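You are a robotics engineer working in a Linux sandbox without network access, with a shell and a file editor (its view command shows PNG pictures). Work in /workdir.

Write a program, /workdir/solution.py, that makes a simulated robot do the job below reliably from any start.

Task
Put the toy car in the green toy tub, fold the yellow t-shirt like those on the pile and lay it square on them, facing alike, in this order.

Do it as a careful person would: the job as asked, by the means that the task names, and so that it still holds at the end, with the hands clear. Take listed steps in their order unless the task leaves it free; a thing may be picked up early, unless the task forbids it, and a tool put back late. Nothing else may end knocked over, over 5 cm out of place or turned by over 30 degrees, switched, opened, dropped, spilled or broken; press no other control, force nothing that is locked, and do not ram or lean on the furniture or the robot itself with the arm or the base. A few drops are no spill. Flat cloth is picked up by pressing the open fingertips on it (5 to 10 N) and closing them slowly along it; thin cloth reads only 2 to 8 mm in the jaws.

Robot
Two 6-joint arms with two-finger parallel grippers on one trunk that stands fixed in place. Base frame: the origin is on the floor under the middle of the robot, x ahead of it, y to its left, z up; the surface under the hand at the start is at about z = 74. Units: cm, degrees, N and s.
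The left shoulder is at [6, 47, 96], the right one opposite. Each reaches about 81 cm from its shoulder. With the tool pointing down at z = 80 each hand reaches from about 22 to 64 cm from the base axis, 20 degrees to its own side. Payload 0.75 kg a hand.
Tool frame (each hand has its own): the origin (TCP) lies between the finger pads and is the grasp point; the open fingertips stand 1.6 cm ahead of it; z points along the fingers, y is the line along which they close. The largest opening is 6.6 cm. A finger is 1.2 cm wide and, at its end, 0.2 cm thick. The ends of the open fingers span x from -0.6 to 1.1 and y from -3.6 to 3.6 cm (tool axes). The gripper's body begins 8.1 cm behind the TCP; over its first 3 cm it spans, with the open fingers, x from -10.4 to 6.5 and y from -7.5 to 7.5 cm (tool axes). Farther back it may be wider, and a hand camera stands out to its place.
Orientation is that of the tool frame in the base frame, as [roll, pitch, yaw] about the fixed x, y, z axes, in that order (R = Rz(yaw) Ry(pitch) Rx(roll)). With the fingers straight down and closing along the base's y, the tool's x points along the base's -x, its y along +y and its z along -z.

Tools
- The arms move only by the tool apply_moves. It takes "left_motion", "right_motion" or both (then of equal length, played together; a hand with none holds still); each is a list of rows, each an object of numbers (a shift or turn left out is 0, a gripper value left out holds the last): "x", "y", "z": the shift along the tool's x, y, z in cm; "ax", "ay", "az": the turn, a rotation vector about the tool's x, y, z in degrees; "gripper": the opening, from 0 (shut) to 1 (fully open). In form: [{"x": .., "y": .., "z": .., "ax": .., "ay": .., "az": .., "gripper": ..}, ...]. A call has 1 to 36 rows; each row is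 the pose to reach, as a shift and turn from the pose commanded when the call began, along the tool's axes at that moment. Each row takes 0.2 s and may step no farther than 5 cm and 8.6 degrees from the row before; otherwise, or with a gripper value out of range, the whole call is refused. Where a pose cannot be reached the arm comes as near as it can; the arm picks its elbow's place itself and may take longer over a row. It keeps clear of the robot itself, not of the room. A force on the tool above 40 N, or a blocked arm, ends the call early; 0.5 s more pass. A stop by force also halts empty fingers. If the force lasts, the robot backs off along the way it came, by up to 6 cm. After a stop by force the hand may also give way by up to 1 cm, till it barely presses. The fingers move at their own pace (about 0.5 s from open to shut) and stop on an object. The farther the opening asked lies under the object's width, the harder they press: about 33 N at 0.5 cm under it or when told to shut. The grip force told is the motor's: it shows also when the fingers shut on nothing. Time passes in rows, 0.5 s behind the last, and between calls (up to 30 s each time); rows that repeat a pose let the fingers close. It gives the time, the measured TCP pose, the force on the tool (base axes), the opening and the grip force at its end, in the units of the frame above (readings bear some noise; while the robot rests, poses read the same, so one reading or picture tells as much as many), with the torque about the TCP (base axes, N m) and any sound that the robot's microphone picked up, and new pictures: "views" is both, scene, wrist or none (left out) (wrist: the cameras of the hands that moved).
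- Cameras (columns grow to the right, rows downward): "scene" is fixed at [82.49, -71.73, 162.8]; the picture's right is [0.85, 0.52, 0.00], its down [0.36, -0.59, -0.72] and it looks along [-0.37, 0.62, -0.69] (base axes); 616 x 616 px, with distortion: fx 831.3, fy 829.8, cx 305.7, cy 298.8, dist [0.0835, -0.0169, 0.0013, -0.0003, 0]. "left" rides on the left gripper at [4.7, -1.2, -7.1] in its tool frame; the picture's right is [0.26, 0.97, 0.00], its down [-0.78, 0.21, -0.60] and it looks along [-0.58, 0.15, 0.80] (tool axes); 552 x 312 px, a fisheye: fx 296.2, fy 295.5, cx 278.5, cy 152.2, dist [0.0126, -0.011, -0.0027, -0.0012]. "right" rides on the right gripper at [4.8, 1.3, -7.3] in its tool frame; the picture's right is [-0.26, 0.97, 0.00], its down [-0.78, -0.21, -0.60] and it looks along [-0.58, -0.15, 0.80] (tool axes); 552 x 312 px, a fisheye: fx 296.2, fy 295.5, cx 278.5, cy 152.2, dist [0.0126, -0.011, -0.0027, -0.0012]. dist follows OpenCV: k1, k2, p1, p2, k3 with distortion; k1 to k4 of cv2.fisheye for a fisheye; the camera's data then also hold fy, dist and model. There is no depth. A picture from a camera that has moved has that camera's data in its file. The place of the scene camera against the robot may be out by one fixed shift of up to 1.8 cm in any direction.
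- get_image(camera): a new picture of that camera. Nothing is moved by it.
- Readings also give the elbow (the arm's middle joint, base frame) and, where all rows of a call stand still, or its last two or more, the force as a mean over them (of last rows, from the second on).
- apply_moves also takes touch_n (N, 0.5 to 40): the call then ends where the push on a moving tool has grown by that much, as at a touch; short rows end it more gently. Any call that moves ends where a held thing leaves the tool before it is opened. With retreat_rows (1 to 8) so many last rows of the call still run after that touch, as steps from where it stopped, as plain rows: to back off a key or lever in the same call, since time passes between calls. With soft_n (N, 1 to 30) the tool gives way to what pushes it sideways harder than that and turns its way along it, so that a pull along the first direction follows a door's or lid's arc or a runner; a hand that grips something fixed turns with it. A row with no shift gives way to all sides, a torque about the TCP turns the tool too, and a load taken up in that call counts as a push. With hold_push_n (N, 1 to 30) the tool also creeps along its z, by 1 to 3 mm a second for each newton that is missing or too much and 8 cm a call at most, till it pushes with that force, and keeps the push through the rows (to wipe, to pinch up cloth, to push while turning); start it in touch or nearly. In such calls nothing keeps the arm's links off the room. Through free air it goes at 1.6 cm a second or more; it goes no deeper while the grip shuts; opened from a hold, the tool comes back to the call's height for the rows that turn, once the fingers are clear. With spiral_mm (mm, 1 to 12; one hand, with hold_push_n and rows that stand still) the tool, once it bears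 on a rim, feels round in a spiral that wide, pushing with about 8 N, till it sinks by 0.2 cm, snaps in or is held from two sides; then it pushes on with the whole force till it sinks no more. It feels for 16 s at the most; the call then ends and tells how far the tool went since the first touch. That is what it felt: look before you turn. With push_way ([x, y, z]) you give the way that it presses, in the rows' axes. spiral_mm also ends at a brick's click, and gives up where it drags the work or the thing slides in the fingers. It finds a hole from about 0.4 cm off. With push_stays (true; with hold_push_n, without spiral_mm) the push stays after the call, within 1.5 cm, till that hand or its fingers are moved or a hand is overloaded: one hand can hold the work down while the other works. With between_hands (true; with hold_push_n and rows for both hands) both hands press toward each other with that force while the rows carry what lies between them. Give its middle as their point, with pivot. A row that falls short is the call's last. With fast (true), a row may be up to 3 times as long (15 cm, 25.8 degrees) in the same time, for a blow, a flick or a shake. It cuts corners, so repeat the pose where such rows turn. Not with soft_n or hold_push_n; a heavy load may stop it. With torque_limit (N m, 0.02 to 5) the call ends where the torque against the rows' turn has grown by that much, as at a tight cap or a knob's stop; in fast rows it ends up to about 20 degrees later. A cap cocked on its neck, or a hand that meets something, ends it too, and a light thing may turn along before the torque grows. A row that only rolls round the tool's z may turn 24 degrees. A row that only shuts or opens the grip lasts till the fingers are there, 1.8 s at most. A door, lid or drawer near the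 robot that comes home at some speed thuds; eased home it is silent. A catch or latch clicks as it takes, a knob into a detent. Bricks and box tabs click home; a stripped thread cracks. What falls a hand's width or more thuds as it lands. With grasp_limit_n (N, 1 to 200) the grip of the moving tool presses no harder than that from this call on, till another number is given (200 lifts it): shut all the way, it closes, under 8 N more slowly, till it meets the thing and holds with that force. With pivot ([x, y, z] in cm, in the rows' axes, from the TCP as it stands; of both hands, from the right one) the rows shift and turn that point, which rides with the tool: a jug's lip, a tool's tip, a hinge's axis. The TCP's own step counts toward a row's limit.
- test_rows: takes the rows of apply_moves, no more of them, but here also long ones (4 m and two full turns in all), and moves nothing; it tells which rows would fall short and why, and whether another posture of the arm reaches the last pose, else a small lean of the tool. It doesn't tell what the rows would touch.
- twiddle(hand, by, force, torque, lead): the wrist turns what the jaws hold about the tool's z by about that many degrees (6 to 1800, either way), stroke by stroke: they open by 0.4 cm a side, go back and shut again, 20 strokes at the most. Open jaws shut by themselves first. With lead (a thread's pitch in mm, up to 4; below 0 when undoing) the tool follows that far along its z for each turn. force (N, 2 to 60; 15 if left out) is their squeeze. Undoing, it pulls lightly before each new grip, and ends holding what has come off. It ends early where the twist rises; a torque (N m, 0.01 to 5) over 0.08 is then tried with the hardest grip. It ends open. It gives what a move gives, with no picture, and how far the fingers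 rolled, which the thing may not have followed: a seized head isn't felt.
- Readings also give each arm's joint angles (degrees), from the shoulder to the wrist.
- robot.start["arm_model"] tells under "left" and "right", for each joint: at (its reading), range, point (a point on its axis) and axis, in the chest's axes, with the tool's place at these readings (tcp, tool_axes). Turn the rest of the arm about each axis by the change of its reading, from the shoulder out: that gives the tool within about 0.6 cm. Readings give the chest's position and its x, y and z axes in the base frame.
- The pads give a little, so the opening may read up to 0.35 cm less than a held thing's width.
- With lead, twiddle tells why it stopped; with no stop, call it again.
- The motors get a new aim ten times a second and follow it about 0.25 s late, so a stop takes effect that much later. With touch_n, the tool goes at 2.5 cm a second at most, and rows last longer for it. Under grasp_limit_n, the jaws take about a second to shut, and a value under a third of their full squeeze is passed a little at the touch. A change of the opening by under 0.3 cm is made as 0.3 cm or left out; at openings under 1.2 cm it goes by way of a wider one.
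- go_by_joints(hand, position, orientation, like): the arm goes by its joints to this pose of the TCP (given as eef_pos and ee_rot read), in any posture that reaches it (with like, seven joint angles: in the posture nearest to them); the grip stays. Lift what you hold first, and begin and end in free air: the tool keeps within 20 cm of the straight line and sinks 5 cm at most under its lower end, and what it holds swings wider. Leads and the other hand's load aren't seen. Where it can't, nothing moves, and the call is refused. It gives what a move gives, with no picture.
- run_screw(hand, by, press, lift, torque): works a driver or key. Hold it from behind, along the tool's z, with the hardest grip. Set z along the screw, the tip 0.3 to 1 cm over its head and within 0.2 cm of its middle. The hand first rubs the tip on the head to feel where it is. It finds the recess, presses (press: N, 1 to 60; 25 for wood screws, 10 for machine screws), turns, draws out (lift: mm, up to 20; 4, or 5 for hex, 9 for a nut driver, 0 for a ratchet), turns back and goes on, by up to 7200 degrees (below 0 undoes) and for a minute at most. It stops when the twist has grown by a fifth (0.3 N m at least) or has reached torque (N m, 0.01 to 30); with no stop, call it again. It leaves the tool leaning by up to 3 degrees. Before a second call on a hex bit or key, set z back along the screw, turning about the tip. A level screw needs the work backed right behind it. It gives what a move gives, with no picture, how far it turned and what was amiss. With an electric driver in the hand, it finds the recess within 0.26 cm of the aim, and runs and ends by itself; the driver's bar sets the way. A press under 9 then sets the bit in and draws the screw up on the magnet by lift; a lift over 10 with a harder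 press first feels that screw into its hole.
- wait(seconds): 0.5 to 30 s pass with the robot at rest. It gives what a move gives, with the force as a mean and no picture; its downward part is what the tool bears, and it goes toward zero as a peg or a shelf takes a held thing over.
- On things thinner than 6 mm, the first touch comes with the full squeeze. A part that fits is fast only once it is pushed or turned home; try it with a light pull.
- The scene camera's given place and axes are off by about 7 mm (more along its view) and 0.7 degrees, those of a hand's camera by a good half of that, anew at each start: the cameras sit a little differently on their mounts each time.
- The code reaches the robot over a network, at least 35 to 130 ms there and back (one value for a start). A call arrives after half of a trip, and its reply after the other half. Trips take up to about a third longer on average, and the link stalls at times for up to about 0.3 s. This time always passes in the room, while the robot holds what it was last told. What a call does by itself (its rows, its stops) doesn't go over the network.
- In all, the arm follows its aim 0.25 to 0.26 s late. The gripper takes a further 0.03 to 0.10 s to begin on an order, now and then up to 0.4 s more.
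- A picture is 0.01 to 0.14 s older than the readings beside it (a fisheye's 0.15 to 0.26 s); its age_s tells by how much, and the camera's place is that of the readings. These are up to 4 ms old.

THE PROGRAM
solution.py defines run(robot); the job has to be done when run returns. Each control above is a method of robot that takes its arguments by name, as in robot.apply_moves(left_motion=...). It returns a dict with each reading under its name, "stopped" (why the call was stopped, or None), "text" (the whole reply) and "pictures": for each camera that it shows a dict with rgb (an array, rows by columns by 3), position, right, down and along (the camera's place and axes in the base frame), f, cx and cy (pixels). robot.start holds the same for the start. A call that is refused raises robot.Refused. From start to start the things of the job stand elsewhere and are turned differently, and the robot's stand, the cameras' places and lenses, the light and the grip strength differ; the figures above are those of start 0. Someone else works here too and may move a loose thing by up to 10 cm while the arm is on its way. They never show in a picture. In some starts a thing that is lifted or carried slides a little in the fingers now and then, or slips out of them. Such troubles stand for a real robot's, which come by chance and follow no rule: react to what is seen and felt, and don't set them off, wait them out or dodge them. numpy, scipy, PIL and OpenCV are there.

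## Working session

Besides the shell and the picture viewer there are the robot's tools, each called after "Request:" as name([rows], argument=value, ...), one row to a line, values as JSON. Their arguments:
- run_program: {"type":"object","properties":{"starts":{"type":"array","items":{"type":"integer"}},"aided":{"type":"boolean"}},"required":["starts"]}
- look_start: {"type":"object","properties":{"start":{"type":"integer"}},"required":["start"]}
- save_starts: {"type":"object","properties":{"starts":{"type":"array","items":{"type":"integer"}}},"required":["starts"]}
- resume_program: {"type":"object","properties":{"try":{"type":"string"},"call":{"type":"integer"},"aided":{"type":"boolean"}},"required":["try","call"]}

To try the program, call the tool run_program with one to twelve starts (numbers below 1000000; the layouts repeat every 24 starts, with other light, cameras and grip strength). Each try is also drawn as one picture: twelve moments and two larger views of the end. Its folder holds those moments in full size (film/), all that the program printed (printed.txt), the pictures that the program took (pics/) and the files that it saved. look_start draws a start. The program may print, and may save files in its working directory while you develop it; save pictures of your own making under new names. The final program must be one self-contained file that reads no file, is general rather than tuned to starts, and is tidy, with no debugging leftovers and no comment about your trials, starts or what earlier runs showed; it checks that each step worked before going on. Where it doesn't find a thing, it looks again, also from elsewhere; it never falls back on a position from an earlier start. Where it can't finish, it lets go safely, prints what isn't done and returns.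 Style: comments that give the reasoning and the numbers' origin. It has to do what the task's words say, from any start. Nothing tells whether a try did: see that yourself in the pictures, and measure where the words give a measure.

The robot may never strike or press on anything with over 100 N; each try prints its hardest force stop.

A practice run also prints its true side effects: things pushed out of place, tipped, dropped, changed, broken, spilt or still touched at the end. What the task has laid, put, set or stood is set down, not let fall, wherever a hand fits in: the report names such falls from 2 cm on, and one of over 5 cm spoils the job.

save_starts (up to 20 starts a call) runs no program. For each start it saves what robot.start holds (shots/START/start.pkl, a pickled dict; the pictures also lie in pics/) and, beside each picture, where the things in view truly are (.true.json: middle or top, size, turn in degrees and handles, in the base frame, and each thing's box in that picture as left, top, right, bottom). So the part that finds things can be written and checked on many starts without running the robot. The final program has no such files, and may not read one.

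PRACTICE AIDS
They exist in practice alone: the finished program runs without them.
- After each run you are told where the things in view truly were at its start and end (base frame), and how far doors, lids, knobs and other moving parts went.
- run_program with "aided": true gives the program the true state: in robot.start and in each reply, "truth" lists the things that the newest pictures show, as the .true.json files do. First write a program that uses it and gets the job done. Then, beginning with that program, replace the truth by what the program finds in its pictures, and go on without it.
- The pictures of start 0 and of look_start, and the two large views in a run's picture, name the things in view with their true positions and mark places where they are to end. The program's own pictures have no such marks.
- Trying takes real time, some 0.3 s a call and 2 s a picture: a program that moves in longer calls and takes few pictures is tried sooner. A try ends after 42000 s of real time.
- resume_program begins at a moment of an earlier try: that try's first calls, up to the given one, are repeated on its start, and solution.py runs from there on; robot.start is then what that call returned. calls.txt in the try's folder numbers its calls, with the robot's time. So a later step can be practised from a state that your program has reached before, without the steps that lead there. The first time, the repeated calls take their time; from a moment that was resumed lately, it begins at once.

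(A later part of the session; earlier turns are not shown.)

View /workdir/dev/s.jpg

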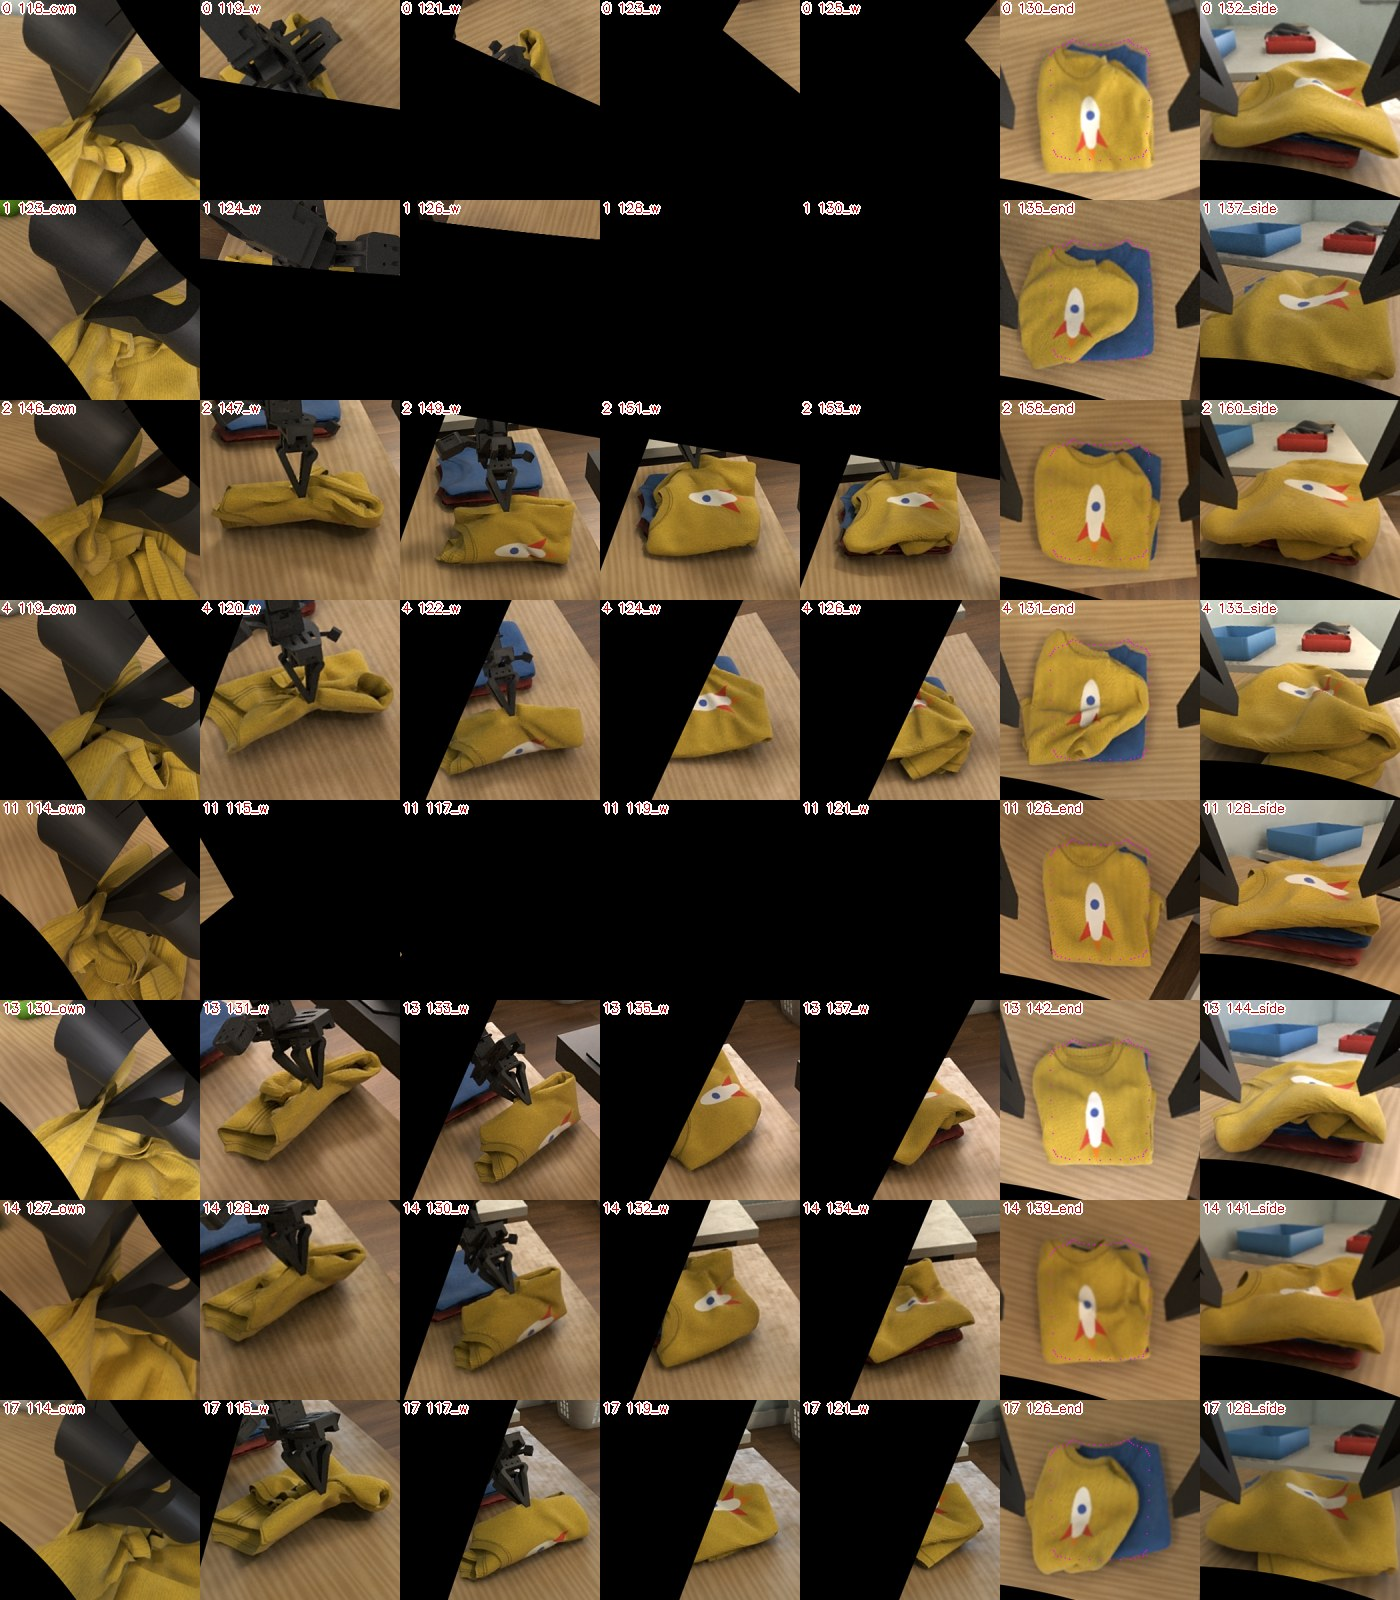

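```bash
cd /workdir && ls dev dev/src dev/x
```

```text
dev:
brief.py
build.py
cam.py
camfits.pkl
dry.py
e1.py
e2.py
e3.py
e4.py
e5.py
e6.py
e7.py
fake.py
fit0.py
kin.py
lib0.py
lib1.py
m0.jpg
m1.jpg
m2.jpg
mont.py
row.py
s.jpg
sheet.py
src
src_011
top.py
tops.py
view.py
x
x2.sh
xb.py

dev/src:
a_geometry.py
b_arm.py
c_vision.py
d_car.py
e_shirt.py
f_run.py
z_dev.py

dev/x:
base.py
f1.py
h1.py
h2.py
h3.py
p1.py
p2.py
s1.py
```

```bash
cd /workdir && cat dev/src/e_shirt.py
```

```text
# ---------------------------------------------------------------- the shirt

CLOTH = TABLE + 0.25        # top of the flat shirt
# The flat shirt's outline as measured on it: `a` from the middle of the hem, `b` across.
SHIRT = mirrored([(0, 0), (0, 16.62), (26.4, 16.6), (24.9, 20.5), (34.3, 26.4), (39.85, 16.7),
                  (44.3, 6.3), (45.1, 5.45), (43.8, 2.9), (43.55, 0)])
SLEEVES = {-1: SHIRT[2:6], 1: SHIRT[14:18]}     # by side: -1 is right, 1 is left
COLLAR = SHIRT[6:14]
# The outline of a shirt of the pile, about its middle, with the collar at the far end.
FOLDED = mirrored([(-10.85, 0), (-10.65, 5.5), (-10.1, 7.7), (-9, 8.3), (0, 8.8), (8, 8.95), (9.15, 8.2),
                   (10, 6), (10.85, 5), (10.15, 3), (9.85, 0)])
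STATIONS = np.arange(2.0, 41.0, 4.0)            # where along the shirt its side edges are measured


def side_profile(edge, frame, side, stations):
    """How far out the cloth reaches on that side at each station; nan where it isn't seen."""
    points, normals = frame.local(edge[0]), edge[1] @ frame.axes.T
    points = points[(side * normals[:, 1] > 0.4) & (np.abs(points[:, 1]) < 32)]
    groups = [side * points[np.abs(points[:, 0] - a) < 2, 1] for a in stations]
    return np.array([np.percentile(group, 75) if len(group) > 3 else np.nan for group in groups])


def end_of(edge, frame, way, across=(0, 7)):
    """Where the cloth ends toward `way` (1 far, -1 near) in a band of |b|; nan if it isn't seen."""
    points, normals = frame.local(edge[0]), edge[1] @ frame.axes.T
    band = (np.abs(points[:, 1]) >= across[0]) & (np.abs(points[:, 1]) <= across[1])
    ends = points[(way * normals[:, 0] > 0.5) & band & (np.abs(points[:, 0] - 22) < 45), 0]
    return float(np.median(ends)) if len(ends) > 5 else np.nan


def centred(edge, frame, stations):
    """The frame moved onto the line midway between the two side edges."""
    for _ in range(2):
        middle = (side_profile(edge, frame, 1, stations) - side_profile(edge, frame, -1, stations)) / 2
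        seen = np.isfinite(middle)
        if seen.sum() >= 3:
            slope, offset = theilslopes(middle[seen], stations[seen])[:2]
            frame = frame.moved(0, offset, np.degrees(np.arctan(slope)))
    return frame


def enclosing(points, yaw):
    """The smallest rectangle about the points that lies within 40 degrees of `yaw`: the frame
    at its middle, its length and its width."""
    def box(frame):
        low, high = np.percentile(frame.local(points), [0.5, 99.5], axis=0)     # without strays
        return frame.moved(*(low + high) / 2), *(high - low)

    return min((box(Frame([0, 0], yaw + turn)) for turn in np.arange(-40, 40, 0.5)), key=lambda b: b[1] * b[2])


class ShirtJob:
    """Folds the shirt and lays it on the pile."""

    PINCH = 3.5     # opening for a pinch: under 3 cm the cloth stays flat between the fingertips
    MARGIN = 0.8    # the outer fingertip stands this far inside the edge; both have to be on cloth
    ROLL = 45.0     # the hand rolls over with a flap, so that the pinched end lies down too

    def __init__(self, arm, scene, shirt):
        self.arm, self.scene, self.shirt = arm, scene, shirt
        self.outline = SHIRT        # the part of the outline that still lies as it is known
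        self.pile = None

    def run(self):
        self.find_pile()
        self.fold_side(-1)
        self.draw_near()
        self.fold_side(1)
        self.fold_hem()
        self.find_pile()
        self.line_up()
        self.page_turn()
        self.inspect()

    # -- looking

    def find_pile(self):
        """The pile's frame: at its middle, `a` toward the collar."""
        views = [self.scene.picture(), self.arm.picture()]
        frame, view = PILE.locate(self.arm, views + SURVEY_VIEWS, 44)
        edge = seen_edge([view], "blue", PILE.height)
        # The collar's end is hollow: its tips stand 0.8 beyond the back of the neck.
        hollow = [end_of(edge, frame, way, (3.5, 6)) - end_of(edge, frame, way, (0, 2.5)) for way in (1, -1)]
        self.pile, share = register(FOLDED, edge, frame.moved(0, 0, 0 if sum(hollow) > 0 else 180), 3.0)
        log('PILE', self.pile.origin, self.pile.yaw, share, np.array(hollow)); dev_truth('folded blue t-shirt')  #DEV
        dev_top('pile', view, self.pile, (-17, 17, -17, 17), PILE.height, .1, MARKS)  #DEV

    def look_at(self, a, b, distance=50.0):
        return self.arm.look(self.shirt.at(a, b), self.shirt.yaw, distance, 12)

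    def track(self, *views):
        """Follow the shirt's sliding. Returns its seen edge."""
        edge = seen_edge(views, "yellow", CLOTH + 0.1)
        self.shirt, share = register(self.outline, edge, self.shirt)
        log('TRACK', self.shirt.origin, self.shirt.yaw, share); dev_truth('yellow t-shirt', self.shirt)  #DEV
        return edge

    # -- handling cloth

    def set_on(self, point, yaw, opening, force, roll=0.0):
        """Press the open fingertips on the cloth, the jaws closing across the azimuth `yaw`."""
        arm = self.arm
        tip, axes = arm.level_stance(point + 0.4 * UP, yaw, roll)
        arm.travel(arm.raised((tip, axes), tip[2] + 4), opening=opening)
        arm.move((tip + 0.3 * UP, axes), step=2, rest=1)
        aim = tip + 0.3 * UP + arm.shortfall(tip) * [1, 1, 0]
        # The push builds up with a time constant of about a second, and not while the jaws shut.
        arm.move((aim, axes), rest=9, **arm.pushing(force))

    def holds(self):
        """Two plies of cloth read 0.2 in the jaws, empty jaws 0."""
        return self.arm.opening() > 0.08

    def pinch(self, point, yaw, opening=PINCH, force=6, roll=0.0):
        """Pinch up a ridge of cloth. Returns where the fingertips stood, or None after a miss."""
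        arm = self.arm
        self.set_on(point, yaw, opening, force, roll)
        if not arm.stay(6, opening=0, grasp_limit_n=30, **arm.pushing(force)):
            arm.stay(4)             # the rising ridge can be taken for a lost grip, which ends the call
        tip, axes = arm.pose()[0], arm.goal()[1]
        arm.move((np.append(arm.goal()[0][:2], tip[2] + 1.5), axes), step=1)
        for _ in range(2):          # jaws that dragged on the table stop short: shut them anew
            if arm.squeeze() < 15:
                arm.stay(1, opening=0.55)
                arm.stay(2, opening=0)
        log('PINCH off', tip - point, arm.opening(), arm.squeeze())  #DEV
        return tip if self.holds() else None

    def lead(self, poses, step=2.0, turn=7.0):
        """Lead the held cloth through the poses. Returns whether it is still held."""
        for _ in range(3):
            if self.arm.move(*poses, step=step, turn=turn) or not self.holds():
                break
            here = self.arm.pose()[0]
            nearest = int(np.argmin([np.linalg.norm(tip - here) for tip, _ in poses]))
            poses = poses[min(nearest + 1, len(poses) - 1):]
        return self.holds()

    def let_go(self, comb=None, opening=3.0):
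        """Open, and draw the fingers off along their length."""
        arm = self.arm
        arm.stay(3, opening=opening)
        tip, axes = arm.goal()
        if comb is not None:
            tip = tip + comb
        way = [arm.tilted(point, axes, 58.5)[1] for point in (tip, tip - 4 * axes[:, 2], tip - 4 * axes[:, 2] + 4 * UP)]
        arm.move(*[pose for pose in way if pose], step=2)

    def slide(self, wanted, touch, turn, force):
        """Press the open fingertips on the point `touch` (a, b, height) of the shirt and slide
        it along the table into the frame `wanted`. The jaws close across its azimuth plus `turn`."""
        arm, frame = self.arm, self.shirt
        self.set_on(frame.at(*touch), frame.yaw + turn, JAWS, force)
        grip = frame.local(arm.pose()[0])
        slack = arm.goal()[0] - frame.at(*grip)
        shift, swing = wanted.origin - frame.origin, wrap(wanted.yaw - frame.yaw)
        frames = [Frame(frame.origin + shift * t, frame.yaw + swing * t) for t in np.linspace(0, 1, 5)[1:]]
        way = [arm.level_stance(place.at(*grip) + slack, place.yaw + turn) for place in frames]
        arm.move(*way, step=1.2, turn=3, rest=1, **arm.pushing(force))
        tip, axes = arm.goal()
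        log('short', arm.shortfall(wanted.at(*grip)))  #DEV
        arm.move((tip + arm.shortfall(wanted.at(*grip)) * [1, 1, 0], axes), step=0.6, rest=1, **arm.pushing(force))
        arm.move(arm.raised((arm.pose()[0], axes), TABLE + 7), step=1.5)
        self.shirt = wanted

    def turn_over(self, start, end, height, yaws, roll):
        """The poses of an arch from `start` to `end`, along which the hand yaws and rolls."""
        return [self.arm.stance(start + (end - start) * t + UP * height * min(1, 1.15 * np.sin(np.pi * t)),
                                yaws[0] + (yaws[1] - yaws[0]) * t, roll * min(1, 1.3 * t))
                for t in np.linspace(0, 1, 13)[2:]]

    # -- folding

    def fold_side(self, side):
        """Turn the hem's corner over, then lead the sleeve across, which takes the side along."""
        self.turn_corner(side)
        self.outline = SHIRT[6:] if side < 0 else np.vstack([self.right_fold, COLLAR])
        self.turn_sleeve(side)
        view = self.look_at(19, 4 if side < 0 else 0)
        edge = self.track(view)
        profile = side_profile(edge, self.shirt, side, STATIONS)
        log('PROFILE', side, profile.round(1).tolist()); dev_top('side%d' % side, view, self.shirt)  #DEV
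        if side < 0:
            seen = np.isfinite(profile)
            self.right_fold = np.vstack([(0, 0), (0, 1 - profile[seen][0]), np.c_[STATIONS, -profile][seen]])
            self.outline = np.vstack([self.right_fold, SHIRT[6:]])

    def turn_corner(self, side):
        shirt, width = self.shirt, P['cw', side]
        for _ in range(3):
            start = self.pinch(shirt.at(P['ca', side], side * (SHIRT[-2, 1] - self.MARGIN - width / 2)), shirt.yaw, width)
            if start is not None:
                break
        else:
            raise Unfinished("the hem's corner could not be pinched")
        end = shirt.at(P['ca', side] + P['cd', side], side * (P['cb', side] + width - 3.5), TABLE + 2)
        self.lead(self.turn_over(start, end, P['ch', side], (shirt.yaw, shirt.yaw), side * self.ROLL), step=1.5)
        self.let_go()

    def turn_sleeve(self, side):
        for _ in range(3):
            views = self.look_at(19, 4 if side < 0 else 0), self.look_at(32, side * 15, 38)
            edge = self.track(*views)
            sleeve, share = register(SLEEVES[side], edge, self.shirt)
            log('SLEEVE', self.shirt.local(sleeve.at(30, side * 23)), sleeve.yaw - self.shirt.yaw, share, 'prof', side_profile(edge, self.shirt, side, STATIONS[:6]).round(1).tolist()); dev_top('corner%d' % side, views[0], self.shirt)  #DEV
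            low, high = np.abs(SHIRT[3:5])
            for along in np.arange(0.8, 0.35, -0.05):       # nearer the armpit if the arm is too short
                cuff = Frame(low + along * (high - low), azimuth(high - low))
                grasp, inner = cuff.at(0, -self.MARGIN - self.PINCH / 2), cuff.at(0, -self.MARGIN - self.PINCH)
                point = sleeve.at(grasp[0], side * grasp[1])
                if np.linalg.norm((point - self.arm.shoulder)[:2]) < P['reach'] + 1:
                    break
            log('ALONG', along, np.linalg.norm((point - self.arm.shoulder)[:2]))  #DEV
            start = self.pinch(point, sleeve.yaw + side * cuff.yaw)
            if start is not None:
                break
        else:
            raise Unfinished("the sleeve could not be pinched")
        end = self.shirt.at(inner[0] + P['da', side], side * (2 * P['bf', side] - inner[1]), TABLE + 2.2)
        yaws = self.shirt.yaw + side * cuff.yaw * np.array([1, -1])
        self.lead(self.turn_over(start, end, P['hk', side] * np.linalg.norm(end - start) / 2, yaws, side * self.ROLL))
        self.let_go()

    def draw_near(self):
        """Slide the shirt to the right until its left cuff is in reach, or the pile is near.
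        The hand draws at the folded edge, level with the shirt's middle: pushed cloth buckles."""
        for _ in range(2):
            cuff = (self.shirt.at(32, 22) - self.arm.shoulder)[:2]
            needed = cuff[1] - np.sqrt(max(P['reach'] ** 2 - cuff[0] ** 2, 0))
            corners = self.shirt.local([self.pile.at(a, b) for a, b in FOLDED])
            room = -corners[:, 1].max() - PILE.width / 2 - 3.5
            log('DRAG needed', needed, 'room', room)  #DEV
            way = min(needed, room)
            if way < 2.5:
                return
            wanted = Frame(self.shirt.origin - [0, way], self.shirt.yaw)
            if P['dm'] == 'press':
                self.slide(wanted, (21.2, -6.5, CLOTH), 90, P['sf'])
            else:
                start = self.pinch(self.shirt.at(21.2, -6.0), self.shirt.yaw + (90 if P['dm'] == 'along' else 0), 3.5)
                tip, axes = self.arm.goal()
                self.lead([self.arm.stance(tip - (way + 0.5) * heading(90), self.shirt.yaw + (90 if P['dm'] == 'along' else 0))], step=1.2)
                self.let_go()
                self.shirt = wanted
            view = self.look_at(19, 4)
            self.track(view)
            dev_top('drag', view, self.shirt)  #DEV

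    def fold_hem(self):
        """Lead the hem up to the collar, after drawing the collar into reach by it."""
        arm = self.arm
        for _ in range(3):
            view = self.look_at(17, 0)
            edge = seen_edge([view], "yellow", CLOTH + 0.2)
            strip = centred(edge, self.shirt, STATIONS)
            self.shirt = strip = strip.moved(end_of(edge, strip, -1, (0, 4)), 0)
            neck = end_of(edge, strip, 1, (0, 3))
            log('STRIP', strip.origin, strip.yaw, 'neck', neck, 'width', (side_profile(edge, strip, 1, STATIONS) + side_profile(edge, strip, -1, STATIONS)).round(1).tolist()); dev_top('strip', view, strip); dev_truth('yellow t-shirt', strip)  #DEV
            start = self.pinch(strip.at(P['ha'], 0), strip.yaw + P['hy'], P['hw'], 7)
            if start is not None:
                break
        else:
            raise Unfinished("the hem could not be pinched")
        goal, yaw = neck - P['hd'], strip.yaw + P['hy']
        pull = np.linalg.norm((strip.at(goal, 0) - arm.shoulder)[:2]) - P['hp']
        pull = float(np.clip(min(pull, start[0] - 24, 14), 0, None))
        log('PULL', pull)  #DEV
        if pull > 1:
            self.lead([arm.stance(start + 2 * UP - d * strip.ahead, yaw) for d in (0, pull)], step=1.5)
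            start, strip = start - pull * strip.ahead, strip.moved(-pull, 0)
        end = strip.at(goal, 0, TABLE + 3)
        length, height = np.linalg.norm(end - start), P['hh']
        self.lead([arm.stance(start + (end - start) * t + UP * min(height, 1.15 * height * np.sin(np.pi * t), 1.3 * t * length),
                              yaw, P['hr'] * min(1, 5 * t), 90) for t in np.linspace(0, 1, 17)[1:]], step=1.5)
        self.let_go()
        self.shirt = strip.moved(32, 0)

    def measure_packet(self, height, name='packet'):
        """Find the folded shirt: its frame then lies at its middle. Returns its length and width."""
        view = self.arm.look(self.shirt.at(0, 0, height), self.shirt.yaw, 44, 5)
        self.shirt, length, width = enclosing(seen_edge([view], "yellow", height)[0], self.shirt.yaw)
        log('PACKET', self.shirt.origin, self.shirt.yaw, 'size', length, width); dev_truth('yellow t-shirt', self.shirt)  #DEV
        dev_top(name, view, self.shirt, (-18, 18, -18, 18), height, .1)  #DEV
        return length, width

    def line_up(self):
        """Slide the packet until it lies beside the pile, like the left page of an open book."""
        arm, wanted = self.arm, self.pile.moved(P['la'], P['D'])
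        for tries_left in (3, 2, 1, 0):
            self.size = self.measure_packet(TABLE + 1, 'packet' if tries_left == 3 else 'lined')
            packet = self.shirt
            shift, turn = wanted.origin - packet.origin, wrap(wanted.yaw - packet.yaw)
            log('LINE', wanted.local(packet.origin), -turn)  #DEV
            if not tries_left or (np.all(np.abs(wanted.local(packet.origin)) < [0.8, 2.0]) and abs(turn) < 3):
                return
            self.slide(wanted, (P['ta'], 0, TABLE + 1.2), 0, P['df'])

    def page_turn(self):
        """Bite the packet's left edge and turn it over onto the pile, like a page."""
        arm, packet, pile = self.arm, self.shirt, self.pile
        length, width = self.size
        start = self.pinch(packet.at(P['ga'], width / 2 - P['gb'], TABLE + 1.5), packet.yaw, JAWS, P['gf'], -P['gt'])
        if start is None:
            raise Unfinished("the folded shirt could not be pinched")
        a, b = pile.local(start)
        marks = [(b, 3, 0), (b - 4, 8, 30), (b - 12, P['z1'], 55), (6, P['z2'], 55), (-1, P['z3'], 55), (P['be'], P['ze'], 55)]
        way = [arm.stance(pile.at(a + (P['ga'] + P['ae'] - a) * min(1, k / 3), b, TABLE + z), pile.yaw, roll, 8) for k, (b, z, roll) in enumerate(marks)]
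        log('ROLLS', [round(np.degrees(np.arcsin(w[1][:, 2] @ pile.left))) for w in way])  #DEV
        self.lead(way[:2], step=1.5); dev_side('own', arm.picture(), packet.at(5, 5, 76), 14); dev_snap('w', pile.at(0, 28, 78), 15)  #DEV
        self.lead(way[2:3], step=1.5); dev_snap('w', pile.at(0, 16, 81), 19)  #DEV
        self.lead(way[3:5], step=1.5); dev_snap('w', pile.at(0, 6, 81), 19)  #DEV
        self.lead(way[5:], step=1.5); dev_snap('w', pile.at(0, 0, 81), 19)  #DEV
        log('END off', pile.local(arm.pose()[0]), arm.pose()[0][2] - TABLE)  #DEV
        self.let_go(-P['comb'] * pile.left, 4.0)
        self.shirt = pile

    def inspect(self):
        length, width = self.measure_packet(TABLE + 5.2, 'laid')
        corners = self.pile.local([self.shirt.at(a * length / 2, b * width / 2) for a in (-1, 1) for b in (-1, 1)])
        log('RESULT', self.pile.local(self.shirt.origin), wrap(self.shirt.yaw - self.pile.yaw), 'size', length, width, 'corners', (np.abs(corners) - [11, 9]).round(1).tolist()); dev_truth('folded blue t-shirt')  #DEV
        dev_top('end', self.arm.picture(), self.pile, (-18, 18, -18, 18), TABLE + 5.2, .1, MARKS)  #DEV
        dev_side('side', self.arm.look(self.pile.at(0, 0, TABLE + 5), self.pile.yaw - 70, 30, 66), self.pile.at(0, 0, TABLE + 4), 16)  #DEV
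```

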